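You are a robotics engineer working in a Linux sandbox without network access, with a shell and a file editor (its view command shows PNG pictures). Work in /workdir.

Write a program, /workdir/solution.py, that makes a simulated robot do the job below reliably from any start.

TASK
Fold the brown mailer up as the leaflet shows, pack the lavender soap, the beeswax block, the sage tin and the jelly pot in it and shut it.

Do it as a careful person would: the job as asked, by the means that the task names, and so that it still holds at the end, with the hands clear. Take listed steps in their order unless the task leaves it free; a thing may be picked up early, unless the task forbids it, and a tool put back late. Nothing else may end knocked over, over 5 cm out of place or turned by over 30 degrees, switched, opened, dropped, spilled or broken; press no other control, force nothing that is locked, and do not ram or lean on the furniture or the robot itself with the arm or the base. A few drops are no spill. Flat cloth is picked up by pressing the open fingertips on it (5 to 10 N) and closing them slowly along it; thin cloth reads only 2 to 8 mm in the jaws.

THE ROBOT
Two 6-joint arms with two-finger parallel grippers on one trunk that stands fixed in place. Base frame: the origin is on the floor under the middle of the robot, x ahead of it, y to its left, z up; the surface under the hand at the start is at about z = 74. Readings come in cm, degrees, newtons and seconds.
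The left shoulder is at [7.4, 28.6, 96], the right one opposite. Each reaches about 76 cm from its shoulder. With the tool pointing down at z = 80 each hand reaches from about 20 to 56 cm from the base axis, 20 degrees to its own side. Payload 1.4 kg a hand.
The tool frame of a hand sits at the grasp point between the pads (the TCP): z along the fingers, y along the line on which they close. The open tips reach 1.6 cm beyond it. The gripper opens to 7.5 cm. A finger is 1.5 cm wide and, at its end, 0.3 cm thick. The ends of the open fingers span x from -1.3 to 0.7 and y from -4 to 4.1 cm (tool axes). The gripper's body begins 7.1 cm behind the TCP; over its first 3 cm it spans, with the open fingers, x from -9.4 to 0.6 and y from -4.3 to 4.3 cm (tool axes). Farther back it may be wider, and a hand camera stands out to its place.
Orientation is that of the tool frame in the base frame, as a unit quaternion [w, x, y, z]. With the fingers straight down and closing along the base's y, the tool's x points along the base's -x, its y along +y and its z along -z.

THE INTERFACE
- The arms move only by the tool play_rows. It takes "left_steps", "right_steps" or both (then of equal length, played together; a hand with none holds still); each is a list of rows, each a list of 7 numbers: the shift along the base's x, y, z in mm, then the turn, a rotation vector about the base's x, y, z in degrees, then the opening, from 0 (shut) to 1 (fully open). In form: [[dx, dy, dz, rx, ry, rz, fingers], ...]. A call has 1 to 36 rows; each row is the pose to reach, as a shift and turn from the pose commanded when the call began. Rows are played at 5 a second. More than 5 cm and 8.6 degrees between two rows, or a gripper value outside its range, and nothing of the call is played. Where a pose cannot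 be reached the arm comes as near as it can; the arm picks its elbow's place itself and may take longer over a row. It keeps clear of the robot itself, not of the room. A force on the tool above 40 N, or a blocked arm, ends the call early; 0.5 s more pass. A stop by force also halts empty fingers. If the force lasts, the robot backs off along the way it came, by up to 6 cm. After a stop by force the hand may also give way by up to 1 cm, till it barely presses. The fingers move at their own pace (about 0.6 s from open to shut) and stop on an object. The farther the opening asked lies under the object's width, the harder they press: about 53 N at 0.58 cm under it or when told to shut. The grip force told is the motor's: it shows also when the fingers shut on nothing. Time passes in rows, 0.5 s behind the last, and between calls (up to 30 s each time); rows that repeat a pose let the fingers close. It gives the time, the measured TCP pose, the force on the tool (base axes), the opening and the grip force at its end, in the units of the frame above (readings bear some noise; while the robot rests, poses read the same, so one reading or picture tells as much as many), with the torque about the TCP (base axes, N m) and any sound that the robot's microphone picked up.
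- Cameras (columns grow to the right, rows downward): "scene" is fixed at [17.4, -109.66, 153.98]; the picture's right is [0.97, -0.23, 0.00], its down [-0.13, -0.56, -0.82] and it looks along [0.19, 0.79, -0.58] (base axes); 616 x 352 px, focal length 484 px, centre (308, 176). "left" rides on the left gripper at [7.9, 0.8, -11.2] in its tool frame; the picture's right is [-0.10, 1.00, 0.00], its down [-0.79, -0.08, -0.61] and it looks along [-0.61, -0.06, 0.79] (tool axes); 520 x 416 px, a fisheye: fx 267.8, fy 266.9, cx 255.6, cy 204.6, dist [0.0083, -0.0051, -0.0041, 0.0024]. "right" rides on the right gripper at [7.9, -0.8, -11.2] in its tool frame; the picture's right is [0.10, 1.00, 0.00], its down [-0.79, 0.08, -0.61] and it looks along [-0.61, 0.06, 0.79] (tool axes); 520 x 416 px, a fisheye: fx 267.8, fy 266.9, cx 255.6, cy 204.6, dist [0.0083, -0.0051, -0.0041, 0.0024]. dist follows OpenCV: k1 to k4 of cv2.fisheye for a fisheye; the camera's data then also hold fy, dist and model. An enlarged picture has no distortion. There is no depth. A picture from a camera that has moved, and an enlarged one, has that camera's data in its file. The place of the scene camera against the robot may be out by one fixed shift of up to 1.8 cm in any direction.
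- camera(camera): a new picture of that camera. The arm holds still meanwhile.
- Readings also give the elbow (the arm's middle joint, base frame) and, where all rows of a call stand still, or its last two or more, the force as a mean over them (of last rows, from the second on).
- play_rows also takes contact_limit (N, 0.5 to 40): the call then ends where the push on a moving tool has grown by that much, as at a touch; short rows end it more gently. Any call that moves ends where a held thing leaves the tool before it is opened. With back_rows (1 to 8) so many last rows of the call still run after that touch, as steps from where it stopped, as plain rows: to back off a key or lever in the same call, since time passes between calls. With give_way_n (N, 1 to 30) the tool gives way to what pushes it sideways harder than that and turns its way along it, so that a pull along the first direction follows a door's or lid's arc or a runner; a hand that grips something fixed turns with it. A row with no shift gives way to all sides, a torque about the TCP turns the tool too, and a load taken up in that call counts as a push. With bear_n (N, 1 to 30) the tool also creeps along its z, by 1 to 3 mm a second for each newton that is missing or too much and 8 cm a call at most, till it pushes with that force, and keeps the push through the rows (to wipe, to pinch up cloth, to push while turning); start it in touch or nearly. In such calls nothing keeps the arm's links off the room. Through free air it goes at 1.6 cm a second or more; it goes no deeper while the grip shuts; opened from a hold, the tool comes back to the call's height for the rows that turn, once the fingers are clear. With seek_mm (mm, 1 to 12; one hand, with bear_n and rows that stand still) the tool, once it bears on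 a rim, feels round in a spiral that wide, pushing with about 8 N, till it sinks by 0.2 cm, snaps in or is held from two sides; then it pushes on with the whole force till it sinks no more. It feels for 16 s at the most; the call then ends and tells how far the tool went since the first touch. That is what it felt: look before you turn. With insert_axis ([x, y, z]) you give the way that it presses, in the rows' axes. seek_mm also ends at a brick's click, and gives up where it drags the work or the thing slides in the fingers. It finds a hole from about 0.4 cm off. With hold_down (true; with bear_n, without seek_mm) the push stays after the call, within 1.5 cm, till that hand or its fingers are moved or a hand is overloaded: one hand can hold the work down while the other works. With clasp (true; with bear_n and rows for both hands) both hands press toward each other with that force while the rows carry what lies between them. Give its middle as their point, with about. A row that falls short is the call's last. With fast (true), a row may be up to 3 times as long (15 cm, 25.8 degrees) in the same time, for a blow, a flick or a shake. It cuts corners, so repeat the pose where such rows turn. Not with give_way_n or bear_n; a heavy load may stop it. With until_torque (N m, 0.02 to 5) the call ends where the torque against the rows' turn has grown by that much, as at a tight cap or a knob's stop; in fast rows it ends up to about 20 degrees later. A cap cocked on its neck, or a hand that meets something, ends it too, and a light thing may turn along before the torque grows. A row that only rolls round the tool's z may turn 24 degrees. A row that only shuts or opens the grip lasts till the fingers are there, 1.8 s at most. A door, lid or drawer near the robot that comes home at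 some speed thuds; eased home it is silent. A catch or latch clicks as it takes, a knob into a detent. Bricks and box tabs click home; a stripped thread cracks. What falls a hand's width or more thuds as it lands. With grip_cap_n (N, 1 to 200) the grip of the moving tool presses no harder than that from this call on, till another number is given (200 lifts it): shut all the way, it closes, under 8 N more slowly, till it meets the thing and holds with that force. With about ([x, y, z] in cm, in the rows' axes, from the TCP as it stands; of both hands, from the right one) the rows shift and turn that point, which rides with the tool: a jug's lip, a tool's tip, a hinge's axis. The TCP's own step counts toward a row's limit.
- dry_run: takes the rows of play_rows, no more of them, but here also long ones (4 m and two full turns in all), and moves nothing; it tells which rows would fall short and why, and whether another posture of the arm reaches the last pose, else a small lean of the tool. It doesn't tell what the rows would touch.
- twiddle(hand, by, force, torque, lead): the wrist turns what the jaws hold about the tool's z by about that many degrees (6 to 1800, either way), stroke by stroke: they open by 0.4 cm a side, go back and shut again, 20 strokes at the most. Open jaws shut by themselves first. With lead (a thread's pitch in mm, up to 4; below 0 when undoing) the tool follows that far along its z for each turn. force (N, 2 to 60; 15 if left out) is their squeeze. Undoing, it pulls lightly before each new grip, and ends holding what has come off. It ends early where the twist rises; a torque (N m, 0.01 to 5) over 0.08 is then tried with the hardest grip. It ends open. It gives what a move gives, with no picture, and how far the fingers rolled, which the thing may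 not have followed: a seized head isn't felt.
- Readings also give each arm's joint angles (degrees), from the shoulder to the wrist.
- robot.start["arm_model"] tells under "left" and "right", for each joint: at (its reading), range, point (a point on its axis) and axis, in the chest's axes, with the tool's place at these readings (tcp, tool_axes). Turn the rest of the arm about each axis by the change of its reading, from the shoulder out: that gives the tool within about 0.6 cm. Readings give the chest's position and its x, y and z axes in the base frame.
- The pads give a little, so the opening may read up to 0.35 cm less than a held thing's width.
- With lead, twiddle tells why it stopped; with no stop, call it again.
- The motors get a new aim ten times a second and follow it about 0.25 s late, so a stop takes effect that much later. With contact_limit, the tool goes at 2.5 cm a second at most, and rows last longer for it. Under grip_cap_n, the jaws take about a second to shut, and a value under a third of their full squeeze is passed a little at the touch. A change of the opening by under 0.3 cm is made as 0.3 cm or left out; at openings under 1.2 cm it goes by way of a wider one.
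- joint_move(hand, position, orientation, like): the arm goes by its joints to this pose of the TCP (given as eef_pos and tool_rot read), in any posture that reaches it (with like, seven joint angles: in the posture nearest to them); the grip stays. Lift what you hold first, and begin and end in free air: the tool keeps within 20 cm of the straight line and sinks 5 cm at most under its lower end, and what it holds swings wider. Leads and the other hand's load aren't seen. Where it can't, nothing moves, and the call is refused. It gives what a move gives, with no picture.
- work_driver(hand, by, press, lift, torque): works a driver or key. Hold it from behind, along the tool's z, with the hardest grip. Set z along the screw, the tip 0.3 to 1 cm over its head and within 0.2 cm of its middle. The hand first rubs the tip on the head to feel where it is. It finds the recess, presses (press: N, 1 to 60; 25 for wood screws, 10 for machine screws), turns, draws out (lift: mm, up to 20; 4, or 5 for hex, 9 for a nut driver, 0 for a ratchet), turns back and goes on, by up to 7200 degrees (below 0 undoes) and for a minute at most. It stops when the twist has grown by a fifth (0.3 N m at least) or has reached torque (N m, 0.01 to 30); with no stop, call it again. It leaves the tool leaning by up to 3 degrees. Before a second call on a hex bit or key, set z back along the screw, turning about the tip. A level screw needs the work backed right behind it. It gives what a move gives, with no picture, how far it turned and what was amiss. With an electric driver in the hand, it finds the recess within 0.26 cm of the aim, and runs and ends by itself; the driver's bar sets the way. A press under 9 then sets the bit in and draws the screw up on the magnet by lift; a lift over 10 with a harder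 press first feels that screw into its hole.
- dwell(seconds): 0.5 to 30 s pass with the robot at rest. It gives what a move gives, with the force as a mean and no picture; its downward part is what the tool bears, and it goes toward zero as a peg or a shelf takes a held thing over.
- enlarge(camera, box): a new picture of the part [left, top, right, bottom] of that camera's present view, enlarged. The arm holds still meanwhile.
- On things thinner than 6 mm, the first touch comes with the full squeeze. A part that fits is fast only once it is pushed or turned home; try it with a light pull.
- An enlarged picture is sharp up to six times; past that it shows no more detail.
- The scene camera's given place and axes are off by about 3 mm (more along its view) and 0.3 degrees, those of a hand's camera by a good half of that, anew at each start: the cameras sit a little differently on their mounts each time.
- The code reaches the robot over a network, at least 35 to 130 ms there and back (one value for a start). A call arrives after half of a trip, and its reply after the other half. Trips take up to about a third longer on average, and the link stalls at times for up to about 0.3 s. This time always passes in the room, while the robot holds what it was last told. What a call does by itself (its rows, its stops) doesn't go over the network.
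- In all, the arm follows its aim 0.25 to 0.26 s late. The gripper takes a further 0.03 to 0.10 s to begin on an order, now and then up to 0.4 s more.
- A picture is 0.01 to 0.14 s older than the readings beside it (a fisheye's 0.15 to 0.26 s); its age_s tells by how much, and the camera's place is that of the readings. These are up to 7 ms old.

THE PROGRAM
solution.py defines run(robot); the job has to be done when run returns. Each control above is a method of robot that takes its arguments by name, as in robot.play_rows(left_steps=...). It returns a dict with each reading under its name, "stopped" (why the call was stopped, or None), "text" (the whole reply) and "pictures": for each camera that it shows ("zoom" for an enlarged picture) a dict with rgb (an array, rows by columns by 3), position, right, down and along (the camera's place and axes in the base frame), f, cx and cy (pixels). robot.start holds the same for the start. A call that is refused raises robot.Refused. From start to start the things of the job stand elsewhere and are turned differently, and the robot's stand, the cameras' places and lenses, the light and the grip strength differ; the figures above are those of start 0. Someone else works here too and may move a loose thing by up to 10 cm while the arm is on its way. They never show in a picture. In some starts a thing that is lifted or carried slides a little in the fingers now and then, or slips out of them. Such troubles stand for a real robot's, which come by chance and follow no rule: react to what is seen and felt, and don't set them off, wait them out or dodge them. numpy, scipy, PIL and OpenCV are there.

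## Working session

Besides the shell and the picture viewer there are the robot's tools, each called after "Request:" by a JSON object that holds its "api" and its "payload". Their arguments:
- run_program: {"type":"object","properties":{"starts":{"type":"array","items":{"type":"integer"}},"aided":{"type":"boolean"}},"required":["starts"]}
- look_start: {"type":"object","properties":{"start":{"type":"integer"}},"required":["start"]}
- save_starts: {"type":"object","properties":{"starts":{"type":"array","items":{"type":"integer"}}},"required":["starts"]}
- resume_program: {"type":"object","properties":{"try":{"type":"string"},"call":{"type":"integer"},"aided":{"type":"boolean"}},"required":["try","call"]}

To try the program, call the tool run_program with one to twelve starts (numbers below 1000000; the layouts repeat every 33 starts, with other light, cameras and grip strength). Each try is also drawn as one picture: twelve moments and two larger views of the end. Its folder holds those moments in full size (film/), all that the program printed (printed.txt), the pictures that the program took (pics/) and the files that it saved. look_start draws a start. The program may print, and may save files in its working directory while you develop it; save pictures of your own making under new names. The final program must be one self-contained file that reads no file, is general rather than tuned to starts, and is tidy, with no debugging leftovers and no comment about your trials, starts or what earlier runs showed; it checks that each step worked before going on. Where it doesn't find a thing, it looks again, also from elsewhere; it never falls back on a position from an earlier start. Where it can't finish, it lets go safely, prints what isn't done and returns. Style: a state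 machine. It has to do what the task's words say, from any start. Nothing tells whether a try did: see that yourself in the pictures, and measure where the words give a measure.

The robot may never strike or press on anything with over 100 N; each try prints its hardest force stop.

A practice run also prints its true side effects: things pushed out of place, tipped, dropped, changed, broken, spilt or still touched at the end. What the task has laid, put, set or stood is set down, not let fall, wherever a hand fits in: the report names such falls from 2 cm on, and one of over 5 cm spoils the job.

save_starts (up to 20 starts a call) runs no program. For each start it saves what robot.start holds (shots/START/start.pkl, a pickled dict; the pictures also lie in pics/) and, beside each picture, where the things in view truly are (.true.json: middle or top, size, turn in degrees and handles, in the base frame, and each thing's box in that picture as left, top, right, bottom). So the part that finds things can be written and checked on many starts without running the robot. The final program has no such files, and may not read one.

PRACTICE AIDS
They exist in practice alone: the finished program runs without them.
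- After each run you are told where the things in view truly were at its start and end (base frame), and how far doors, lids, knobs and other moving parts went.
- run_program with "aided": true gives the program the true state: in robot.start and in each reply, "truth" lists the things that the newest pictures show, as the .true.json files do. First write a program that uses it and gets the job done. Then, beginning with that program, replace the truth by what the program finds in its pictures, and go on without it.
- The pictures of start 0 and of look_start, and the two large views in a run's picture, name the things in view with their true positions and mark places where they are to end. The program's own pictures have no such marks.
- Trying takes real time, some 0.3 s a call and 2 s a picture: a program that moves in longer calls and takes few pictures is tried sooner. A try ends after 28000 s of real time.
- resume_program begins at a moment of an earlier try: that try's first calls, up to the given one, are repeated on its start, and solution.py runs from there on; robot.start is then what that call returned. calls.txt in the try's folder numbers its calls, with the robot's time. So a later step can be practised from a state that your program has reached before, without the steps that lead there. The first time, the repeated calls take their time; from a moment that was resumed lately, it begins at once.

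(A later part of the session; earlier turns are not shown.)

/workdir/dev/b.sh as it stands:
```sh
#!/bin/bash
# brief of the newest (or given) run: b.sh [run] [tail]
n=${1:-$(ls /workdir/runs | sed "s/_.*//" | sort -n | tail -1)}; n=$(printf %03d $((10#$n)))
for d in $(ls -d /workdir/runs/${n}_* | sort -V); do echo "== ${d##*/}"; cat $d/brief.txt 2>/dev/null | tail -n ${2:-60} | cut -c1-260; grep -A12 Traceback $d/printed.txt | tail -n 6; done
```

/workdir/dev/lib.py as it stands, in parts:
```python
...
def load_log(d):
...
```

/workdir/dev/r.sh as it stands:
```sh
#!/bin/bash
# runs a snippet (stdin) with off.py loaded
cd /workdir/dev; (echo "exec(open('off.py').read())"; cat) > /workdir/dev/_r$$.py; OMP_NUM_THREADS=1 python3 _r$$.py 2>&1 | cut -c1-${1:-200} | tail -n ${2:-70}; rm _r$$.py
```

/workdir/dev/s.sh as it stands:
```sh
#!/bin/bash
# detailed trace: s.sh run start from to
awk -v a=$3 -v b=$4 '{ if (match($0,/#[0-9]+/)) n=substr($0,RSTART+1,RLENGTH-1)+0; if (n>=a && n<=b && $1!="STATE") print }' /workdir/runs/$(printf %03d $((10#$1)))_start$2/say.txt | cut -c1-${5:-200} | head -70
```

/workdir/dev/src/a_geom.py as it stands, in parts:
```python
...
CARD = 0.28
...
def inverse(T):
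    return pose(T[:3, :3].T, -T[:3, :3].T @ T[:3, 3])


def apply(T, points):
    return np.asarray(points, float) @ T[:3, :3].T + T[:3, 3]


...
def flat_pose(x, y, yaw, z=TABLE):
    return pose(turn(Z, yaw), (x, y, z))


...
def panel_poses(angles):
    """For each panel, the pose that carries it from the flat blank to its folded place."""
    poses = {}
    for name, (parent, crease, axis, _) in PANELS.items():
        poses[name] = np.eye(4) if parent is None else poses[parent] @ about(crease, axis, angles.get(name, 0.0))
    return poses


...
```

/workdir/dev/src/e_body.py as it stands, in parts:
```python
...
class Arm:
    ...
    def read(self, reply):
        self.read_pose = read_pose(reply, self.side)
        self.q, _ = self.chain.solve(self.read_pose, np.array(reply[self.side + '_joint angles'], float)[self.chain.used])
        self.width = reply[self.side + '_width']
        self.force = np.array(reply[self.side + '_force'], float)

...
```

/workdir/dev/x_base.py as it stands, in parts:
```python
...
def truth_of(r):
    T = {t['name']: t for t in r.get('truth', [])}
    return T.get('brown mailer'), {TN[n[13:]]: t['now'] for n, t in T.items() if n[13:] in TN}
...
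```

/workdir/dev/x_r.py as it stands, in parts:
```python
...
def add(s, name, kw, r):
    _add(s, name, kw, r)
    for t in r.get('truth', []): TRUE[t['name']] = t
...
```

View /workdir/runs/090_start3/film.png

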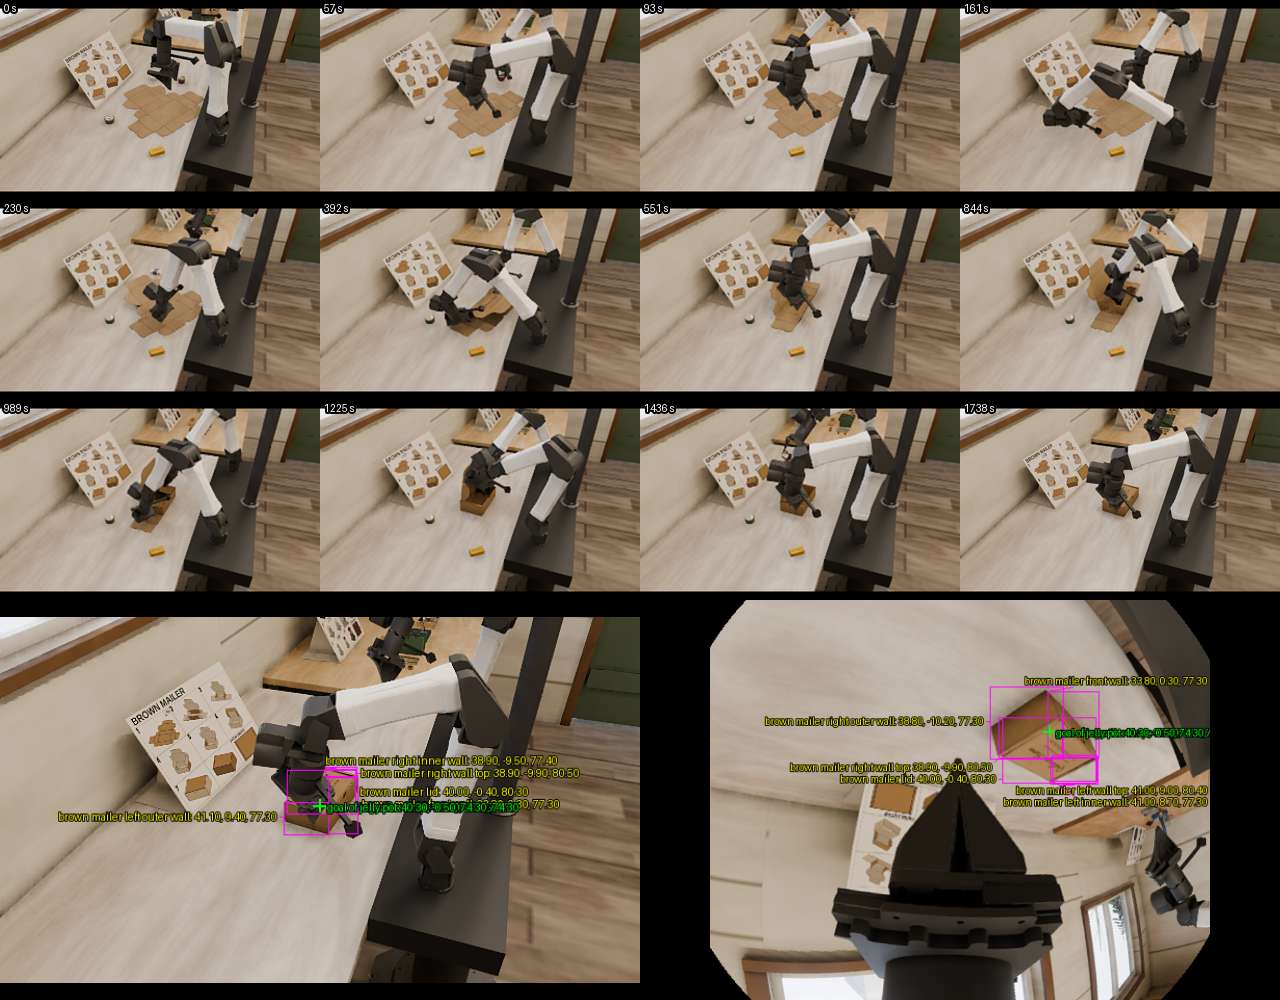

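```bash
cd /workdir/dev; cp -r src old/src_090; ./b.sh 090 200 2>/dev/null | awk '/==/{p=($2~/start(1|13|17)$/)} p' | cut -c1-170
```

```text
== 090_start1
#0 survey | BOX 43.4 6.8 -6
#16 back_wall flick:r | beR 17
#39 back_wall pry:r | back 17
#76 back_wall bend:back | back 41 wR 7
#98 back_wall bend:back | back 88 lid 12 beL -8 beR -2
#120 front_wall haul scoop_front:l | BOX 46.0 0.6 -12 front 62 back 73
#169 front_wall haul bend:front | BOX 42.3 0.8 -3 front 87 feL -10 feR -10
#208 ears bend:feL | front 75 feL 91
#233 ears bend:beL | beL 87
#243 ears bend:feR | feR 89
#267 ears bend:beR | beR 88
#280 side_walls flick:r | oR 32
#294 side_walls bend:front | front 88
#316 side_walls bend:back | back 88
#339 side_walls roll:r | BOX 43.1 1.2 0 back 88(b78) lid 12(b7) oR 52 tR 24(b30) iR 65(b35) wR 20(b4)
#363 side_walls bend:back | BOX 41.7 1.2 -4 wR 14
#379 side_walls bend:wR | back 65
#403 side_walls bend:wR | back 57(b64) lid 9(b0) wL 1(b-21)
#430 side_walls bend:wR | back 48(b54) lid 9(b0) wR 14(b8)
END #447 cpu 140 real 1920
== 090_start13
#0 survey | BOX 35.6 -8.7 -16
#16 clear !! #22 Tro the jelly pot is not where it was @ spot<take_up | 
#22 recover | 
#32 clear seen0.56/0.2 | POT [43.6 -34.4 75.9] SOAP [44.4 -44.6 75.2]
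#69 clear seen0.89/0.5 | BLOCK [45. 32.4 75.]
#93 clear seen0.57/0.2 | TIN [35.9 38.3 75.2]
#115 back_wall flick:l | beL 10
#140 back_wall pry:l | back 19(b59)
#181 back_wall bend:back | back 9
#204 back_wall pry:l | back 20(b29) beL 12(b2)
#240 back_wall bend:back | back 40 beL 12(b6)
#264 back_wall bend:back | back 84 lid 5 beL -2
#288 back_wall bend:back | back 88 lid 14(b11) beR -8 wR 1(b-8)
#302 front_wall haul scoop_front:l | BOX 42.8 -1.0 0 front 69 back 69
#353 front_wall haul bend:front | BOX 40.5 -0.2 -2 front 87 feL -11 feR -11(b-6)
#392 ears bend:feL | front 76 feL 95
#412 ears bend:beL | beL 87
#424 ears bend:feR | feR 91
#449 ears bend:beR | beR 94
#461 side_walls flick:r | oR 32
#475 side_walls bend:front | front 88
#496 side_walls bend:back | back 88
#513 side_walls roll:r | BOX 42.1 0.0 2 boxerr[-1.1 0. -5.5] front 88(b95) back 88(b78) oR 52 tR 24(b30) iR 65(b34) beR 89 wR 16(b-1)
#537 side_walls bend:back | BOX 40.7 -0.1 -4 tR 23(b32) iR 65(b38) wR 12(b-1)
END #548 cpu 146 real 2299
== 090_start17
#0 survey | BOX 43.4 -4.5 -2
#14 clear seen0.57/0.2 | TIN [41.1 35.8 75.2]
#43 clear seen0.52/0.1 | SOAP [51.2 -38.8 75.2]
#75 clear seen0.83/0.4 | BLOCK [49.7 32.4 75.]
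#99 back_wall flick:l | beL 15
#126 back_wall pry:l | back 17
#163 back_wall bend:back | back 40 wR 11
#188 back_wall bend:back | back 85 lid 8 beL -2
#214 back_wall bend:back | lid 15
#226 front_wall haul scoop_front:l | BOX 43.7 -0.7 -6 front 74 back 70
#282 front_wall haul bend:front | BOX 42.2 0.0 -7 front 89 feL -14 feR -14(b-8)
#321 ears bend:feL | front 79 feL 91
#345 ears bend:beL | beL 91
#358 ears haul bend:feR | BOX 41.2 -0.6 -1 feR 94
#395 ears bend:beR | beR 88
#406 side_walls flick:r | oR 32
#423 side_walls bend:front | front 89
#442 side_walls bend:back | back 87
#462 side_walls roll:r | lid 15(b3) oR 52 tR 33 iR 72 feR 90(b94)
#482 side_walls roll:r | BOX 42.0 -0.5 2 lid 15(b3)
#504 side_walls roll:r | lid 15(b4)
END #522 cpu 105 real 2130
```

```bash
cd /workdir/dev; ./b.sh 090 200 2>/dev/null | awk '/==/{p=!($2~/start(1|13|17)$/)} p' | grep -E "==|side_walls|shut|!!|\(b|boxerr|END" | cut -c1-170 | sed 's/side_walls/sw/' ; cat tab.py | head -40
```

```text
== 090_start3
#233 front_wall haul bend:front | BOX 41.6 -0.1 -3 front 89 feL -14 feR -14(b-8)
#344 sw flick:r | oR 32
#361 sw bend:front | front 89
#381 sw bend:back | back 86
#401 sw roll:r=2 press_home:r | oR 90 tR 90 iR 90
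#423 sw flick:l | oL 33
#451 sw roll:l=2 press_home:l | oL 90 tL 91 iL 89
#514 wings bend:wL | lid -1(b2) wL 96
#593 pack seen0.28/0.6 | lid 2 wR 94(b98) POT in[2.4 -6.1 2.2]
#725 shut shut_lid | BOX 39.9 -0.4 -7 lid 91 tuck 89
END #783 cpu 163 real 2889
== 090_start5
#217 front_wall haul bend:front | BOX 41.7 0.7 -4 front 89 feL -14 feR -14(b-11)
#329 sw flick:r | oR 32
#343 sw bend:front | front 89
#366 sw bend:back | back 86
#388 sw roll:r=2 press_home:r | oR 90 tR 94(b90) iR 86(b90)
#405 sw flick:l | oL 34
#432 sw roll:l=2 press_home:l | oL 90 tL 79(b90) iL 100(b90)
#463 wings haul turn_wing:l | BOX 40.8 0.3 0 back 90 tL 80(b90) iL 100(b90) wL 69
#508 wings bend:wL | lid -2(b1) tL 80(b90) iL 100(b90) wL 98(b95)
#535 wings turn_wing:r | lid 3 tL 86(b90) iL 93 wR 69
#567 wings bend:wR | lid -6(b-2) wR 94
#724 shut shut_lid | BOX 42.2 0.3 4 lid 91 tuck 88
END #799 cpu 162 real 2946
== 090_start10
#126 back_wall bend:back | back 88 lid 4 beL -8 beR -12(b-6)
#202 front_wall haul bend:front | BOX 41.7 0.0 -3 front 87 feL -10 feR -10(b-7)
#309 sw flick:r | oR 32
#323 sw bend:front | front 88
#345 sw bend:back | back 88
#366 sw roll:r=2 press_home:r | oR 90 tR 84(b90) iR 95(b90)
#387 sw flick:l | oL 32 tR 84(b90)
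#412 sw roll:l=2 press_home:l | oL 90 tL 88 iL 92 beL 90 tR 85(b90) iR 96(b90)
#443 wings turn_wing:l | wL 69 tR 84(b90)
#467 wings bend:wL | lid -7(b-3) wL 92 tR 84(b90)
#488 wings turn_wing:r | lid -1 tR 84(b90) wR 69(b64)
#518 wings bend:wR | lid -7(b-2) tR 84(b90) wR 94
#536 pack seen0.38/0.4 | lid -1 tR 84(b90) POT in[2.3 -5.9 2.2]
#561 pack !! #566 Tro the sage tin is not where it was @ spot<take_up<towards_slot | tR 84(b90)
#566 recover | tR 84(b90)
#577 pack seen0.28/0.9 | tR 84(b90) TIN in[-2.2 -4.2 1.5]
#618 pack seen0.42/1.0 | tR 84(b90) SOAP in[-1.3 4.4 1.5]
#643 pack seen0.58/0.5 | tR 84(b90) BLOCK in[0.9 -0.5 1.3]
#666 tuck turn_tuck | tuck 49 tR 94(b90) iR 86(b90)
#696 shut shut_lid | BOX 39.9 0.3 0 lid 91 tuck 89
END #760 cpu 165 real 2923
== 090_start11
#231 front_wall haul bend:front | BOX 42.0 -0.3 5 front 88 feL -11(b-8) feR -11
#269 ears bend:feL | front 76 feL 91(b87)
#324 ears bend:beR | beR 90(b93)
#335 sw flick:r | oR 32
#352 sw bend:front | front 88
#372 sw bend:back | back 86
#394 sw roll:r=2 press_home:r | oR 90 tR 92 iR 88 feR 90
#415 sw flick:l | oL 33
#441 sw roll:l=2 press_home:l | oL 90 tL 90 iL 90
#515 wings bend:wL | lid -1(b2) wL 97
#540 wings turn_wing:r | lid 4 wR 69(b57)
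#719 shut shut_lid | BOX 39.7 -0.5 3 lid 91 tuck 89
END #782 cpu 179 real 2930
== 090_start12
#217 front_wall haul scoop_front:r | BOX 45.1 0.0 4 boxerr[-1.6 -0.5 1.6] front 66
#302 ears bend:feL | front 76 feL 93(b88)
#371 sw flick:r | oR 32
#388 sw bend:front | front 88
#408 sw bend:back | back 72(b87)
#429 sw roll:r=2 press_home:r | back 72(b88) oR 90 tR 94(b90) iR 86(b90) feR 90
#450 sw flick:l | back 88 oL 33
#478 sw roll:l=2 press_home:l | oL 90 tL 89 iL 90 beL 90
#559 wings bend:wL | lid -1(b3) wL 99
#589 wings turn_wing:r | lid 4 tL 94(b90) wR 69
#622 wings bend:wR | lid -4(b0) wR 91
#781 shut shut_lid | BOX 43.5 -0.1 -5 lid 91(b87) tuck 88 POT in[2.6 -5.7 2.2] err[-1.9 0.5 0.] SOAP in[-0.7 4.1 2.5] t90 err[-2.9 1.2 1.2]
END #847 cpu 199 real 3153
== 090_start21
#250 front_wall haul bend:front | BOX 40.9 -0.3 -1 front 89 feL -13(b-6) feR -13(b-6)
#361 sw flick:r | oR 32
#375 sw bend:front | front 89
#396 sw bend:back | back 86
#418 sw roll:r=2 press_home:r | oR 90 tR 94(b90) iR 86(b90) feR 90
#437 sw flick:l | oL 33
#464 sw roll:l=2 press_home:l | oL 90 tL 92 iL 87
#500 wings turn_wing:l | back 90 wL 69(b65)
#583 wings bend:wR | lid -6(b-3) wR 95
#733 shut shut_lid !! #788 Tro the tuck flap does not fold under @ shut_lid | BOX 42.5 -0.5 2 lid 61 tuck 96
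#800 shut reopen | lid -4 tuck 55
#821 shut haul shut_lid | BOX 41.2 0.0 -1 lid 91(b87) tuck 89
END #898 cpu 197 real 3243
== 090_start23
#39 clear !! #55 Tro the left hand did not get to [44.6 33.  78.5] @ bring<set_down<dev_set_down | 
#55 recover !! #55 Tro the beeswax block is not in the fingers @ check_grip | 
#213 back_wall bend:back | back 85 lid 9(b5) beL -1(b6) beR -3
#237 front_wall haul scoop_front:l | BOX 45.2 0.3 -12 front 23 back 74 beL -1(b5)
#285 front_wall haul scoop_front:l | BOX 44.3 0.2 -5 front 47 beL -1(b5)
#338 front_wall haul bend:front | BOX 40.8 -0.3 -1 front 89 feL -13(b-6) beL -1(b5) feR -13
#377 ears bend:feL | front 77 feL 88 beL -1(b4)
#452 sw flick:r | oR 33
#466 sw bend:front | front 89
#486 sw bend:back | back 86
#507 sw roll:r=2 press_home:r | oR 90 tR 94(b90) iR 85(b90) feR 90
#527 sw flick:l | oL 30 iR 85(b90)
#553 sw roll:l=2 press_home:l | oL 90 tL 91 iL 89
#580 wings turn_wing:l | back 90 wL 69(b59) iR 85(b90)
#610 wings bend:wL | BOX 41.5 -1.2 -2 lid -2(b1) wL 97
#670 wings bend:wR | lid -4(b0) wR 101(b97)
#699 pack !! #706 Tro the jelly pot is not where it was @ spot<take_up<towards_slot | lid 1
#898 shut shut_lid | BOX 40.6 -0.6 -2 lid 92(b88) tuck 88 wR 92(b99)
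END #970 cpu 189 real 3275
exec(open('off.py').read())
def tab(run,S,a,b_):
    A={}
    for e in load_log('/workdir/runs/'+run):
        m,t=truth_of(e['r']); A.update(t)
        if a<=e['n']<=b_ and e['name']!='camera' and 'inner'+S in A:
            o,t,i=[A[k+S] for k in ('outer','top','inner')]; p=apply(panel_poses({'outerL':o,'topL':t,'innerL':i})['innerL'],(3,23.17,.14))
            h='left' if S=='L' else 'right'
            if t+i>160: print(run,e['n'],o,t,i,'tab v %.2f z %.2f'%(p[1],p[2]),'ears',A['frontear'+S],A['backear'+S],'walls',A['front'],A['back'],'w',e['r'].get(h+'_width'),e['r'].get(h+'_grip_force'),e['r'].get(h+'_force'),'click'*('click' in e['r']['text']))
if __name__=='__main__':
    for a in sys.argv[1:]:
        r,S,x,y=a.split(':'); tab(r,S,int(x),int(y))
```

```bash
cd /workdir/dev; cat > rl.py <<'E'
exec(open('off.py').read())
for a in sys.argv[1:]:
    run,S,x,y=a.split(':'); A={}; h='left' if S=='L' else 'right'; M=None
    print('==',a)
    for e in load_log('/workdir/runs/'+run):
        m,t=truth_of(e['r']); A.update(t); M=m or M
        if int(x)<=e['n']<=int(y) and e['name']=='play_rows' and h+'_steps' in e['kw']:
            o,t,i=[A[k+S] for k in ('outer','top','inner')]; p=apply(panel_poses({'outerL':o,'topL':t,'innerL':i})['innerL'],(3,23.17,.14))
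            B=flat_pose(*M['centre'][:2],M['yaw']+90); tcp=apply(inverse(B),e['r'][h+'_eef_pos'])
            if o>40: print(e['n'],len(e['kw'][h+'_steps']),'oti %d %d %d'%(o,t,i),'tab %.1f %.1f'%(p[1],p[2]),'e %d %d'%(A['frontear'+S],A['backear'+S]),'w %d %d l %d w %d'%(A['front'],A['back'],A['lid'],A['wing'+S]),'box %.1f %.1f %d t%d'%(*M['centre'][:2],M['yaw']+90,M['tilt']),'tcp',np.round(tcp,1),'g',e['r'].get(h+'_width'),np.round(e['r'].get(h+'_force')),'click'*('click' in e['r']['text']))
E
python3 rl.py 090_start1:R:339:360 090_start13:R:513:533 090_start17:R:462:500 090_start3:R:401:418 090_start11:R:394:410 2>&1 | cut -c1-170; ./b.sh 090 200 | awk '/==/{p=($2~/start12$/)} p' | tail -9 | cut -c1-200
```

```text
== 090_start1:R:339:360
345 36 oti 90 44 46 tab 2.9 6.7 e 102 97 w 87 88 l 12 w 4 box 41.9 0.9 -4 t0 tcp [-2.5 -9.4  8.7] g 4.26 [-5. -6.  9.] 
346 15 oti 90 12 108 tab 4.2 3.8 e 108 91 w 87 88 l 12 w 4 box 42.8 1.1 -1 t0 tcp [-1.  -8.1  6.8] g 3.0 [-8. -7. 16.] 
348 4 oti 90 12 109 tab 4.2 3.7 e 101 91 w 87 88 l 12 w 4 box 43.1 1.2 0 t1 tcp [-1.1 -8.   7.5] g 2.74 [-4. -4.  6.] 
349 4 oti 90 12 110 tab 4.3 3.6 e 101 91 w 87 88 l 12 w 4 box 43.1 1.2 0 t1 tcp [-1.  -8.   7.5] g 2.66 [-3. -4.  6.] 
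350 4 oti 90 12 111 tab 4.4 3.5 e 100 91 w 87 88 l 12 w 4 box 43.1 1.2 0 t1 tcp [-1.  -8.   7.5] g 2.58 [-3. -4.  6.] 
351 4 oti 90 13 111 tab 4.4 3.4 e 100 91 w 87 88 l 12 w 4 box 43.1 1.2 0 t1 tcp [-1.  -8.1  7.5] g 2.51 [-4. -4.  6.] 
352 11 oti 90 19 106 tab 4.4 3.4 e 93 91 w 87 88 l 12 w 4 box 43.1 1.2 0 t0 tcp [-1.1 -8.2  7. ] g 2.62 [-6. -4. 17.] 
354 15 oti 90 23 105 tab 4.6 3.0 e 93 91 w 87 88 l 12 w 4 box 43.1 1.2 0 t0 tcp [-1.5 -8.3  6.1] g 2.58 [-4. -3. 25.] 
355 8 oti 90 26 105 tab 4.8 2.7 e 93 91 w 87 88 l 12 w 4 box 43.1 1.2 0 t0 tcp [-1.7 -8.5  5.6] g 2.62 [-2. -5. 28.] 
356 8 oti 90 27 106 tab 4.9 2.6 e 93 91 w 87 88 l 12 w 4 box 43.1 1.2 0 t0 tcp [-1.8 -8.5  5.5] g 2.58 [-2. -3. 28.] 
358 2 oti 90 28 106 tab 4.9 2.6 e 92 91 w 87 88 l 12 w 4 box 43.1 1.2 0 t0 tcp [-1.1 -8.2  6.5] g 2.58 [-2. -1. 11.] 
360 4 oti 89 32 98 tab 4.6 2.9 e 89 91 w 87 88 l 12 w 4 box 43.2 1.2 0 t0 tcp [-0.9 -8.2  6.8] g 3.0 [-0. -1.  0.] 
== 090_start13:R:513:533
518 36 oti 90 42 52 tab 3.0 6.3 e 94 97 w 87 88 l 14 w 0 box 40.7 -0.3 -3 t0 tcp [-2.7 -7.9  9.2] g 4.29 [-3. -3.  7.] 
519 15 oti 90 13 108 tab 4.2 3.7 e 108 91 w 87 88 l 14 w 0 box 41.9 0.0 1 t0 tcp [-1.7 -7.5  7.5] g 3.16 [-10.  -7.  20.] 
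521 4 oti 90 13 109 tab 4.3 3.6 e 107 91 w 87 88 l 14 w 0 box 42.1 0.0 2 t1 tcp [-1.7 -7.4  8.2] g 2.89 [-5. -6.  6.] 
522 4 oti 90 13 110 tab 4.3 3.5 e 106 91 w 87 88 l 14 w 0 box 42.1 0.0 2 t1 tcp [-1.7 -7.5  8.2] g 2.81 [-3. -6.  5.] 
523 4 oti 90 14 110 tab 4.4 3.4 e 105 91 w 87 88 l 14 w 0 box 42.1 0.0 2 t1 tcp [-1.6 -7.5  8.2] g 2.69 [-4. -6.  6.] 
524 4 oti 90 14 111 tab 4.5 3.3 e 104 91 w 87 88 l 14 w 0 box 42.1 0.0 2 t1 tcp [-1.7 -7.5  8.2] g 2.61 [-4. -7.  6.] 
525 11 oti 90 20 106 tab 4.5 3.2 e 101 92 w 87 88 l 14 w 0 box 42.1 0.0 2 t0 tcp [-1.8 -7.6  7.7] g 2.73 [-6. -4. 18.] 
527 15 oti 90 25 106 tab 4.7 2.8 e 100 92 w 87 88 l 14 w 0 box 42.1 0.0 2 t0 tcp [-2.2 -7.5  6.7] g 2.73 [-2. -4. 24.] 
528 8 oti 90 26 106 tab 4.8 2.6 e 100 92 w 87 88 l 14 w 0 box 42.1 0.0 2 t0 tcp [-2.4 -7.7  6.4] g 2.73 [-3. -3. 26.] 
530 17 oti 90 30 107 tab 5.2 2.3 e 99 92 w 87 88 l 14 w 0 box 42.1 0.0 2 t0 tcp [-2.4 -7.7  6.1] g 2.73 [-2. -2. 24.] 
532 2 oti 90 31 107 tab 5.3 2.2 e 97 92 w 87 88 l 14 w 0 box 42.1 0.0 2 t0 tcp [-1.7 -7.5  7. ] g 2.69 [-1. -1. 10.] 
== 090_start17:R:462:500
467 36 oti 90 58 37 tab 2.8 6.1 e 100 99 w 89 87 l 14 w 7 box 41.2 -0.7 -1 t0 tcp [-2.8 -8.4  8.7] g 5.54 [-2. -4.  7.] 
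468 14 oti 89 35 114 tab 6.3 1.5 e 93 89 w 89 87 l 14 w 7 box 41.6 -0.6 0 t0 tcp [-2.1 -8.2  5.9] g 2.28 [-10.  -4.  21.] 
469 4 oti 89 39 117 tab 6.9 1.1 e 92 89 w 89 87 l 14 w 7 box 41.6 -0.6 1 t0 tcp [-2.2 -8.3  5.9] g 1.85 [-10.  -5.  19.] 
470 4 oti 89 43 117 tab 7.3 0.9 e 91 89 w 89 87 l 14 w 7 box 41.7 -0.5 1 t0 tcp [-2.2 -8.5  5.9] g 1.68 [-9. -3. 16.] 
471 4 oti 90 50 125 tab 8.8 0.5 e 90 90 w 89 87 l 14 w 7 box 41.7 -0.5 1 t0 tcp [-2.2 -8.8  5.8] g 0.94 [-8. -4. 17.] 
472 4 oti 90 55 123 tab 9.1 0.5 e 90 90 w 89 87 l 14 w 7 box 41.7 -0.5 1 t0 tcp [-2.2 -8.8  5.8] g 0.82 [-7. -4. 15.] 
473 6 oti 90 56 121 tab 9.0 0.5 e 90 90 w 89 87 l 14 w 7 box 41.7 -0.5 1 t0 tcp [-2.2 -8.8  5.8] g 0.94 [-6. -4. 13.] 
474 10 oti 90 60 119 tab 9.2 0.4 e 90 90 w 89 87 l 14 w 7 box 41.7 -0.5 1 t0 tcp [-2.4 -8.8  4.5] g 0.92 [-0. -1. 13.] 
475 8 oti 90 60 118 tab 9.2 0.4 e 90 90 w 89 87 l 14 w 7 box 41.7 -0.5 1 t0 tcp [-2.9 -8.9  3.7] g 0.92 [ 4.  1. 12.] 
476 8 oti 90 60 118 tab 9.2 0.4 e 90 90 w 89 87 l 14 w 7 box 41.7 -0.5 1 t0 tcp [-3.  -8.9  3.5] g 0.92 [ 4.  1. 13.] 
478 1 oti 90 60 118 tab 9.2 0.4 e 90 90 w 89 87 l 14 w 7 box 41.7 -0.5 1 t0 tcp [-2.4 -8.7  4.1] g 0.9 [ 1. -1. -2.] 
479 4 oti 89 52 110 tab 7.4 0.8 e 89 89 w 89 87 l 14 w 7 box 41.7 -0.5 1 t0 tcp [-2.5 -8.4  4.2] g 3.01 [ 0. -0. -1.] 
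480 6 oti 51 33 71 tab 8.0 8.3 e 89 89 w 89 87 l 14 w 9 box 41.7 -0.5 1 t0 tcp [-2.8 -8.6 11.5] g 2.99 [ 0. -0. -0.] 
481 22 oti 51 33 71 tab 8.0 8.3 e 89 89 w 89 87 l 14 w 9 box 41.7 -0.5 1 t0 tcp [ -4.3 -17.3  14. ] g 0.0 [0. 0. 1.] 
483 8 oti 51 33 71 tab 8.0 8.3 e 89 89 w 89 87 l 14 w 9 box 41.7 -0.5 1 t0 tcp [ -5.1 -17.6   9.9] g 7.5 [-0.  0.  1.] 
484 1 oti 51 33 71 tab 8.0 8.3 e 89 89 w 89 87 l 14 w 9 box 41.7 -0.5 1 t0 tcp [ -4.7 -17.5  10.4] g 7.5 [ 2. -0. -1.] 
486 36 oti 90 40 125 tab 7.8 0.8 e 90 89 w 89 87 l 14 w 9 box 42.0 -0.6 2 t0 tcp [-1.2 -8.3  4.5] g 1.94 [ 0.  0. -1.] 
489 11 oti 90 50 123 tab 8.7 0.5 e 90 90 w 89 87 l 14 w 9 box 42.0 -0.5 2 t0 tcp [-1.2 -8.7  4.4] g 1.26 [-1.  1.  0.] 
492 10 oti 90 57 120 tab 9.0 0.4 e 90 90 w 89 87 l 14 w 9 box 42.0 -0.5 2 t0 tcp [-1.2 -8.7  4.3] g 1.0 [-1. -1.  5.] 
493 4 oti 90 58 121 tab 9.2 0.4 e 89 90 w 89 87 l 14 w 9 box 42.0 -0.5 2 t0 tcp [-1.2 -8.8  4.3] g 0.85 [-1. -2.  6.] 
494 4 oti 90 58 121 tab 9.2 0.4 e 89 90 w 89 87 l 14 w 9 box 42.0 -0.5 2 t0 tcp [-1.2 -8.8  4.3] g 0.85 [-1. -2.  5.] 
495 6 oti 90 59 120 tab 9.2 0.4 e 90 90 w 89 87 l 14 w 9 box 42.0 -0.5 2 t0 tcp [-1.2 -8.8  4.3] g 0.88 [1. 0. 2.] 
496 10 oti 90 60 119 tab 9.2 0.4 e 90 90 w 89 87 l 14 w 9 box 42.0 -0.5 2 t0 tcp [-1.5 -8.9  4. ] g 0.88 [ 0.  0. 14.] 
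497 8 oti 90 60 118 tab 9.2 0.4 e 90 90 w 89 87 l 14 w 9 box 42.0 -0.5 2 t0 tcp [-1.9 -9.   3.7] g 0.88 [ 1. -1. 17.] 
498 8 oti 90 60 118 tab 9.2 0.4 e 90 90 w 89 87 l 14 w 9 box 42.0 -0.5 2 t0 tcp [-2.3 -8.9  2.7] g 0.94 [ 6.  2. 14.] 
500 1 oti 90 60 118 tab 9.2 0.4 e 90 90 w 89 87 l 14 w 9 box 42.0 -0.5 2 t1 tcp [-1.7 -8.7  3.6] g 0.92 [ 1. -0. -4.] 
== 090_start3:R:401:418
407 36 oti 90 84 10 tab 2.8 5.9 e 93 92 w 89 85 l 9 w 4 box 41.2 0.1 -4 t0 tcp [-1.8 -7.8  8.7] g 3.03 [-2. -3.  3.] 
408 16 oti 90 68 110 tab 9.0 0.3 e 90 90 w 89 85 l 9 w 4 box 41.4 0.1 -3 t0 tcp [-1.6 -8.7  4.1] g 1.02 [-4. -0.  9.] 
409 4 oti 90 68 111 tab 9.2 0.3 e 89 89 w 89 85 l 9 w 4 box 41.4 0.1 -3 t0 tcp [-1.6 -8.7  4.1] g 0.84 [-4.  0. 10.] 
410 4 oti 90 68 111 tab 9.2 0.3 e 89 89 w 89 85 l 9 w 4 box 41.4 0.1 -3 t0 tcp [-1.6 -8.7  4.1] g 0.84 [-5.  0. 10.] 
411 6 oti 90 69 110 tab 9.2 0.3 e 89 89 w 89 85 l 9 w 4 box 41.4 0.1 -3 t0 tcp [-1.5 -8.8  4.1] g 0.9 [-4.  0.  5.] 
412 10 oti 90 71 108 tab 9.2 0.3 e 89 89 w 89 85 l 9 w 4 box 41.4 0.1 -3 t0 tcp [-1.8 -8.7  3.8] g 0.9 [-3.  1. 12.] 
413 8 oti 90 80 100 tab 9.2 0.2 e 89 89 w 89 85 l 9 w 4 box 41.4 0.1 -3 t0 tcp [-2.  -8.7  3.5] g 0.93 [-1.  1. 17.] click
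414 7 oti 90 80 100 tab 9.2 0.2 e 89 89 w 89 85 l 9 w 4 box 41.4 0.1 -3 t0 tcp [-1.5 -8.8  4. ] g 0.93 [-4. -0.  6.] 
415 4 oti 89 79 99 tab 9.1 0.2 e 89 89 w 89 85 l 9 w 4 box 41.4 0.1 -3 t0 tcp [-1.3 -8.6  4.1] g 3.03 [-1.  1.  1.] 
416 5 oti 89 79 99 tab 9.1 0.2 e 89 89 w 89 85 l 9 w 4 box 41.4 0.1 -3 t0 tcp [-1.3 -8.7 11.3] g 3.03 [-0.  0. -2.] 
417 29 oti 89 79 99 tab 9.1 0.2 e 89 89 w 89 85 l 9 w 4 box 41.4 0.1 -3 t0 tcp [ 0.2 -9.  11.5] g 0.0 [-1.  0.  2.] 
418 1 oti 89 79 99 tab 9.1 0.2 e 89 89 w 89 85 l 9 w 4 box 41.4 0.1 -3 t0 tcp [ 0.2 -9.1 11.4] g 0.0 [-1. -1.  0.] 
== 090_start11:R:394:410
400 36 oti 90 80 11 tab 2.8 6.3 e 100 90 w 88 85 l 8 w 1 box 41.3 -0.2 3 t0 tcp [-1.  -8.7  7.1] g 4.3 [-0. -2.  2.] 
401 15 oti 90 68 111 tab 9.2 0.3 e 89 89 w 88 85 l 8 w 1 box 41.6 -0.2 4 t0 tcp [ -1.1 -10.2   2.7] g 0.86 [-2. -1.  3.] 
404 10 oti 90 67 112 tab 9.2 0.3 e 89 89 w 88 85 l 8 w 1 box 41.6 -0.1 4 t0 tcp [ -1.  -10.3   2.7] g 0.85 [-4. -3.  8.] 
405 4 oti 90 67 112 tab 9.2 0.3 e 89 89 w 88 85 l 8 w 1 box 41.6 -0.1 4 t0 tcp [ -1.  -10.3   2.7] g 0.85 [-4. -2.  8.] 
406 6 oti 90 67 112 tab 9.2 0.3 e 90 90 w 88 85 l 8 w 1 box 41.6 -0.1 4 t0 tcp [ -1.  -10.3   2.7] g 0.9 [-4. -0.  7.] 
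407 10 oti 90 80 100 tab 9.2 0.2 e 89 89 w 88 85 l 8 w 1 box 41.6 -0.1 4 t0 tcp [ -1.1 -10.5   2.3] g 0.93 [-3. -1. 14.] click
408 5 oti 90 80 100 tab 9.2 0.2 e 89 89 w 88 85 l 8 w 1 box 41.6 -0.1 4 t0 tcp [ -1.  -10.3   2.4] g 0.92 [-4. -1.  7.] 
409 4 oti 89 79 99 tab 9.1 0.2 e 89 89 w 88 85 l 8 w 1 box 41.6 -0.1 4 t0 tcp [ -1.  -10.3   2.3] g 3.02 [-1.  1.  2.] 
410 6 oti 89 79 99 tab 9.1 0.2 e 89 89 w 88 85 l 8 w 1 box 41.6 -0.1 4 t0 tcp [ -0.6 -10.1   9.8] g 3.02 [-1.  0. -1.] 
#589 wings turn_wing:r | lid 4 tL 94(b90) wR 69
#622 wings bend:wR | lid -4(b0) wR 91
#645 pack seen0.66/1.1 | lid 0 POT in[1.6 -5. 2.2]
#681 pack seen0.28/2.0 | TIN in[-1.4 -5. 2.9] t56
#705 pack seen0.44/0.9 | SOAP in[-0.6 4.4 1.5]
#731 pack seen0.55/0.5 | SOAP in[-0.4 4. 2.5] t90 BLOCK in[-0.7 0.1 1.3]
#757 tuck turn_tuck | tuck 51
#781 shut shut_lid | BOX 43.5 -0.1 -5 lid 91(b87) tuck 88 POT in[2.6 -5.7 2.2] err[-1.9 0.5 0.] SOAP in[-0.7 4.1 2.5] t90 err[-2.9 1.2 1.2]
END #847 cpu 199 real 3153
```

```bash
cd /workdir/dev; grep -n "PANELS" -B1 -A32 src/a_geom.py | sed -n 1,75p | cut -c1-220
```

```text
139-
140:PANELS = make_panels()
141:NAMES = list(PANELS)
142-
143-
144-def panel_poses(angles):
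145-    """For each panel, the pose that carries it from the flat blank to its folded place."""
146-    poses = {}
147:    for name, (parent, crease, axis, _) in PANELS.items():
148-        poses[name] = np.eye(4) if parent is None else poses[parent] @ about(crease, axis, angles.get(name, 0.0))
149-    return poses
150-
151-
152-def inside_outline(outline, points):
153-    a, b = outline, np.roll(outline, -1, axis=0)
154-    u, v = points[:, :1], points[:, 1:2]
155-    spans = (a[:, 1] > v) != (b[:, 1] > v)
156-    slope = (b[:, 0] - a[:, 0]) / np.where(b[:, 1] == a[:, 1], 1.0, b[:, 1] - a[:, 1])
157-    return (spans & (u < a[:, 0] + (v - a[:, 1]) * slope)).sum(axis=1) % 2 == 1
158-
159-
160-# ---------------------------------------------------------------- cameras
161-
162-class View:
163-    """One picture with its lens and its place as the robot reads it."""
164-
165-    def __init__(self, picture):
166-        self.rgb = np.asarray(picture['rgb'])
167-        self.height, self.width = self.rgb.shape[:2]
168-        self.f = np.array([picture['f'], picture.get('fy', picture['f'])], float)
169-        self.centre = np.array([picture['cx'], picture['cy']], float)
170-        self.dist = np.array(picture['dist'], float) if picture.get('model') == 'fisheye' else None
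171-        axes = np.array([picture['right'], picture['down'], picture['along']], float).T
172-        self.read_pose = pose(Rot.from_matrix(axes).as_matrix(), picture['position'])
173-
174-    def bent(self, theta):
175-        k, t = self.dist, theta * theta
176-        return theta * (1 + t * (k[0] + t * (k[1] + t * (k[2] + t * k[3]))))
177-
178-    def project(self, P):
179-        """Pixels of points given in the camera's frame."""
```

```bash
cd /workdir/dev; grep -n "def make_panels" -B14 -A32 src/a_geom.py | cut -c1-220; ls ../runs/090_start13/ | grep shot | sed 's/shot_//;s/.pkl//' | sort -n | awk '$1>505' | tr '\n' ' '; ls ../runs/090_start13/film
```

```text
100-
101-
102-def wrap(degrees, period=360.0):
103-    return (degrees + period / 2) % period - period / 2
104-
105-
106-# ---------------------------------------------------------------- the mailer
107-# Mailer frame: origin under the middle of the floor, x towards the lid, y to
108-# the left. Every panel is given as it lies in the flat blank.
109-
110-def mirrored(half):
111-    return half + [(u, -v) for u, v in reversed(half)]
112-
113-
114:def make_panels():
115-    """name: (parent, point on the crease, axis of the fold, outline)."""
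116-    panels = {
117-        'floor': (None, (0, 0), X, mirrored([(-6.15, 9.83), (6.15, 9.83)])),
118-        'front': ('floor', (-6.15, 0), Y, mirrored([(-11.35, .3), (-11.7, .8), (-12.38, 1.05), (-12.38, 9.5), (-6.15, 9.5)])),
119-        'back': ('floor', (6.15, 0), -Y, mirrored([(6.15, 9.5), (12.42, 9.5)])),
120-        'lid': ('back', (12.42, 0), -Y, mirrored([(12.42, 8.72), (24.38, 8.72)])),
121-        'tuck': ('lid', (24.38, 0), -Y, mirrored([(24.38, 8.15), (27.7, 8.15), (28.75, 7.85), (29.55, 7.05), (29.85, 6.0)])),
122-    }
123-    ear = [(12.2, 9.5), (12.0, 12.75), (10.63, 15.2), (6.9, 15.2), (6.48, 14.75), (6.48, 9.5)]
124-    wing = [(12.65, 8.72), (12.8, 9.4), (13.2, 10.4), (14.1, 11.55), (15.3, 12.55), (17.7, 14.0), (21.75, 14.0), (23.6, 8.72)]
125-    inner = [(-5.85, 16.81), (-5.55, 22.87), (-4.4, 22.87), (-4.2, 23.17), (-2.2, 23.17), (-2.0, 22.87),
126-             (2.0, 22.87), (2.2, 23.17), (4.2, 23.17), (4.4, 22.87), (5.55, 22.87), (5.85, 16.81)]
127-    for side, s in (('L', 1), ('R', -1)):
128-        for name, parent, crease, outline in (
129-                ('outer' + side, 'floor', 9.83, [(-6.25, 9.83), (-6.25, 16.12), (6.25, 16.12), (6.25, 9.83)]),
130-                ('top' + side, 'outer' + side, 16.12, [(-5.87, 16.12), (-5.87, 16.81), (5.87, 16.81), (5.87, 16.12)]),
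131-                ('inner' + side, 'top' + side, 16.81, inner),
132-                ('frontear' + side, 'front', 9.5, [(-u, v) for u, v in ear]),
133-                ('backear' + side, 'back', 9.5, ear),
134-                ('wing' + side, 'lid', 8.72, wing)):
135-            panels[name] = (parent, (0, s * crease), s * X, [(u, s * v) for u, v in outline])
136-    return {name: (parent, np.array([*crease, CARD / 2]), axis, np.array(outline, float))
137-            for name, (parent, crease, axis, outline) in panels.items()}
138-
139-
140-PANELS = make_panels()
141-NAMES = list(PANELS)
142-
143-
144-def panel_poses(angles):
145-    """For each panel, the pose that carries it from the flat blank to its folded place."""
146-    poses = {}
506 511 513 517 537 540 546 548 00_0s.png
01_46s.png
02_89s.png
03_128s.png
04_183s.png
05_265s.png
06_457s.png
07_658s.png
08_891s.png
09_1066s.png
10_1252s.png
11_1423s.png
```

```bash
cd /workdir/dev; ./r.sh <<'E' 2>&1 | cut -c1-150
def clear(A,S):
    p=apply(panel_poses(A)['wing'+S],np.array([(18,8.72,CARD),(17,12.5,CARD)])*(1,1 if S=='L' else -1,1)); return np.round(p[:,0]-5.65,2)
for run in sorted(glob.glob('/workdir/runs/088_*')+glob.glob('/workdir/runs/090_*')):
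    A={}; done=set(); pend=None
    for e in load_log(run):
        m,t=truth_of(e['r']); B=dict(A); A.update(t)
        for S in 'RL':
            if S not in done and A.get('top'+S,0)+A.get('inner'+S,0)>60:
                done.add(S)
                print(run[-11:],S,e['n'],'front %d back %d lid %d wing %d'%(B['front'],B['back'],B['lid'],B['wing'+S]),clear(B,S),'ears %d %d ->'%(B['frontear'+S],B['backear'+S]),'top %d inner %d'%(A['top'+S],A['inner'+S]),'ears %d %d'%(A['frontear'+S],A['backear'+S]))
E
```

```text
088_start10 R 405 front 87 back 87 lid 1 wing 1 [0.8 0.7] ears 92 89 -> top 92 inner 14 ears 92 89
088_start10 L 455 front 88 back 88 lid 0 wing 6 [0.7 0.3] ears 90 85 -> top 92 inner 11 ears 90 89
088_start11 R 424 front 89 back 86 lid 9 wing 1 [0.1 0.2] ears 94 84 -> top 72 inner 11 ears 94 91
088_start11 L 478 front 89 back 88 lid 7 wing 0 [0.  0.2] ears 90 89 -> top 91 inner 11 ears 90 89
088_start12 R 424 front 87 back 86 lid 8 wing 0 [0.4 0.4] ears 92 87 -> top 86 inner 11 ears 92 89
088_start12 L 479 front 88 back 88 lid 6 wing 0 [0.1 0.3] ears 91 91 -> top 92 inner 10 ears 91 91
088_start17 L 440 front 87 back 86 lid 14 wing 1 [-0.3 -0.2] ears 97 94 -> top 81 inner 11 ears 100 93
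088_start17 R 489 front 88 back 88 lid 12 wing 7 [-0.5 -0.8] ears 90 87 -> top 102 inner 18 ears 93 93
088_start23 R 462 front 89 back 85 lid 8 wing 1 [0.5 0.5] ears 95 95 -> top 89 inner 11 ears 95 95
088_start23 L 518 front 89 back 88 lid 7 wing 1 [0. 0.] ears 90 90 -> top 90 inner 73 ears 89 89
/088_start3 R 405 front 92 back 86 lid 9 wing 3 [0.2 0.1] ears 93 91 -> top 70 inner 22 ears 93 91
/088_start3 L 463 front 91 back 88 lid 9 wing 0 [-0.1 -0. ] ears 91 92 -> top 92 inner 12 ears 89 88
/088_start5 R 390 front 89 back 85 lid 8 wing 0 [0.4 0.5] ears 92 91 -> top 85 inner 10 ears 92 91
/088_start5 L 453 front 88 back 88 lid 8 wing 1 [-0.  0.] ears 89 88 -> top 73 inner 32 ears 89 88
/090_start1 R 345 front 87 back 88 lid 12 wing 4 [-0.5 -0.6] ears 88 88 -> top 44 inner 46 ears 102 97
090_start10 R 372 front 87 back 88 lid 4 wing 2 [0.3 0.2] ears 91 90 -> top 89 inner 10 ears 91 90
090_start10 L 428 front 88 back 88 lid 3 wing 1 [0.4 0.4] ears 89 84 -> top 82 inner 11 ears 89 89
090_start11 R 400 front 88 back 85 lid 8 wing 1 [0.5 0.5] ears 100 89 -> top 80 inner 11 ears 100 90
090_start11 L 457 front 90 back 88 lid 6 wing 0 [0.1 0.2] ears 90 90 -> top 76 inner 11 ears 90 90
090_start12 R 434 front 87 back 72 lid 8 wing 1 [3.1 2.9] ears 97 87 -> top 78 inner 11 ears 97 90
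090_start12 L 496 front 88 back 88 lid 6 wing 0 [0.1 0.2] ears 93 94 -> top 85 inner 10 ears 93 94
090_start13 R 518 front 87 back 88 lid 14 wing 0 [-0.7 -0.4] ears 91 93 -> top 42 inner 52 ears 94 97
090_start17 R 467 front 89 back 87 lid 14 wing 7 [-0.5 -0.8] ears 93 88 -> top 58 inner 37 ears 100 99
090_start21 R 424 front 89 back 85 lid 6 wing 0 [0.6 0.7] ears 95 92 -> top 91 inner 10 ears 95 92
090_start21 L 481 front 88 back 88 lid 6 wing 1 [0.1 0.1] ears 91 90 -> top 86 inner 10 ears 91 90
090_start23 R 513 front 89 back 85 lid 8 wing 0 [0.4 0.4] ears 97 93 -> top 91 inner 11 ears 97 93
090_start23 L 567 front 89 back 88 lid 8 wing 1 [-0.1 -0. ] ears 87 86 -> top 74 inner 21 ears 90 90
/090_start3 R 407 front 89 back 85 lid 9 wing 4 [0.4 0.2] ears 92 91 -> top 84 inner 10 ears 93 92
/090_start3 L 468 front 89 back 88 lid 8 wing 0 [-0.   0.1] ears 90 87 -> top 93 inner 11 ears 90 89
/090_start5 R 392 front 89 back 85 lid 8 wing 0 [0.5 0.5] ears 91 93 -> top 91 inner 11 ears 91 93
/090_start5 L 450 front 89 back 88 lid 6 wing 1 [0.1 0.1] ears 90 86 -> top 93 inner 11 ears 90 89
```

```bash
cd /workdir/dev; ./b.sh 090 200 2>/dev/null | grep -E "==|pack seen" | sed 's/#[0-9]* pack//; s/lid -\?[0-9]*\((b-\?[0-9]*)\)\?//; s/[a-z][LR] [0-9]*(b[0-9]*)//g' | tr -s ' ' | tr '\n' ' ' | sed 's/==/\n/g' | cut -c1-330; ./s.sh 090 12 645 706 190 | grep -vE "^(STATE|route)" | head -70
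```

```text
 090_start1 
 090_start3  seen0.28/0.6 | POT in[2.4 -6.1 2.2]  seen0.34/0.9 | TIN in[-2.2 -4.4 1.5]  seen0.38/0.3 | SOAP in[-1.3 4.9 1.5]  seen0.58/1.2 | BLOCK in[-0.2 0.7 1.3] 
 090_start5  seen0.82/0.2 | POT in[3. -4.9 2.2]  seen0.22/0.5 | TIN in[-2.2 -4.3 1.5]  seen0.43/0.5 | SOAP in[-1. 5. 1.5]  seen0.53/0.5 | BLOCK in[-0.5 0.3 1.3] 
 090_start10  seen0.38/0.4 | POT in[2.3 -5.9 2.2]  seen0.28/0.9 | TIN in[-2.2 -4.2 1.5]  seen0.42/1.0 | SOAP in[-1.3 4.4 1.5]  seen0.58/0.5 | BLOCK in[0.9 -0.5 1.3] 
 090_start11  seen0.43/0.3 | POT in[2.2 -5.8 2.2]  seen0.39/0.4 | TIN in[-2.2 -4.6 1.5]  seen0.46/0.9 | SOAP in[-0.6 4.5 1.5]  seen0.51/0.2 | BLOCK in[-0.7 0.4 1.3] 
 090_start12  seen0.66/1.1 | POT in[1.6 -5. 2.2]  seen0.28/2.0 | TIN in[-1.4 -5. 2.9] t56  seen0.44/0.9 | SOAP in[-0.6 4.4 1.5]  seen0.55/0.5 | SOAP in[-0.4 4. 2.5] t90 BLOCK in[-0.7 0.1 1.3] 
 090_start13 
 090_start17 
 090_start21  seen0.48/0.6 | POT in[2.3 -5.9 2.2]  seen0.19/0.9 | TIN in[-2.3 -4.7 1.5]  seen0.38/0.3 | SOAP in[-1.1 4.5 1.5]  seen0.49/0.5 | BLOCK in[-0.4 0.6 1.3] 
 090_start23  seen0.52/0.7 | POT in[2.3 -5.8 2.2]  seen0.24/0.6 | TIN in[-2.1 -4.7 1.5]  seen0.43/0.2 | SOAP [36. -39.1 75.2]  seen0.45/0.6 | SOAP in[-1. 4.6 1.5]  seen0.47/0.2 | BLOCK in[-0.4 0.1 1.3] 
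   #645 look r 0.64 [40.6 -0.2] -0.8 wingR 92~1(?)
#646 let_go<take_up<towards l[-0.4 -0.4 3.2] lag[-0.1 0.1 0.] F[0 0 -1] w0.0 | 
#649 TRAVEL left True lid 0
#665 take_up<towards_slot<p l[-20.7 -25. 3.2] lag[-0.1 0.1 -0.1] F[0 0 0] w6.9 | 
#666 grip<take_up<towards_s l[-20.8 -25. 3.2] lag[-0.1 0.1 -0.2] F[-2 2 1] w3.8 | 
#667 grip<take_up<towards_s l[-20.8 -25. 3.2] lag[-0.1 0.1 -0.2] F[0 1 0] w3.8 | 
#668 take_up<towards_slot<p l[-20.8 -25. 3.6] lag[-0.2 -0.1 0.] F[-1 2 -1] w3.8 | 
#671 TRAVEL left True POT [ 1.3 -4.3  7.8] t11
   #674 look l 0.64 [40.6 -0.2] -0.7 
#675 set_down<dev_set_down< l[3.5 -4.1 4.3] lag[0.5 -0.4 0.6] F[0 -1 0] w3.8 | POT [ 1.9 -4.2  3.4] t12
#678 set_down<dev_set_down< l[4. -4.6 3.5] lag[-0.1 0.1 -0.3] F[-1 1 3] w3.8 | POT [ 2.4 -4.6  2.6] t13
#679 grip<set_down<dev_set_ l[4. -4.6 3.4] lag[-0. 0.1 -0.1] F[-2 2 2] w5.0 | POT [ 2.4 -5.   2.2] t0
#680 set_down<dev_set_down< l[4. -4.5 10.3] lag[-0.1 0. 0.6] F[1 0 -2] w5.0 | 
#645 pack seen0.66/1.1 | lid 0 POT in[1.6 -5. 2.2]
#684 take_up<towards_slot<p l[-16. 39.3 0.4] lag[0.4 0.1 0.3] F[0 0 1] w7.4 | 
#687 grip<take_up<towards_s l[-15.9 39.3 0.7] lag[0.3 0.1 -0.] F[2 -1 -1] w5.0 | 
#688 grip<take_up<towards_s l[-15.9 39.3 0.7] lag[0.3 0.1 -0.] F[2 0 0] w4.8 | 
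#689 grip<take_up<towards_s l[-15.9 39.3 0.7] lag[0.3 0.1 -0.] F[1 0 0] w4.8 | 
#690 take_up<towards_slot<p l[-15.5 39.4 3.] lag[-0.2 0. -0.] F[0 0 -2] w4.8 | TIN [-14.6  39.3   3.5] t0
#692 TRAVEL left True TIN [-1.7 -4.3  8.5] t10
   #696 look l 0.58 [40.7 -0.2] -0.6 
#697 set_down<dev_set_down< l[-0.9 -5.3 5.] lag[-0.8 0.5 -2.1] F[-3 3 8] w4.8 | TIN [-0.3 -5.1  5.7] t14
#702 set_down<dev_set_down< l[-1.3 -5.5 2.8] lag[0.6 -0.6 1.6] F[0 -1 -1] w4.8 | TIN [-0.6 -5.1  3.5] t51 POT [ 3.7 -5.4  2.2] t0
#703 grip<set_down<dev_set_ l[-1.3 -5.5 2.8] lag[0.7 -0.6 1.6] F[1 0 -2] w5.6 | TIN [-0.5 -4.9  2.9] t56
#704 set_down<dev_set_down< l[-1.9 -4.8 8.4] lag[0.1 0. 0.4] F[0 -1 -1] w5.6 | 
#681 pack seen0.28/2.0 | TIN in[-1.4 -5. 2.9] t56
#705 pack seen0.44/0.9 | SOAP in[-0.6 4.4 1.5]
```

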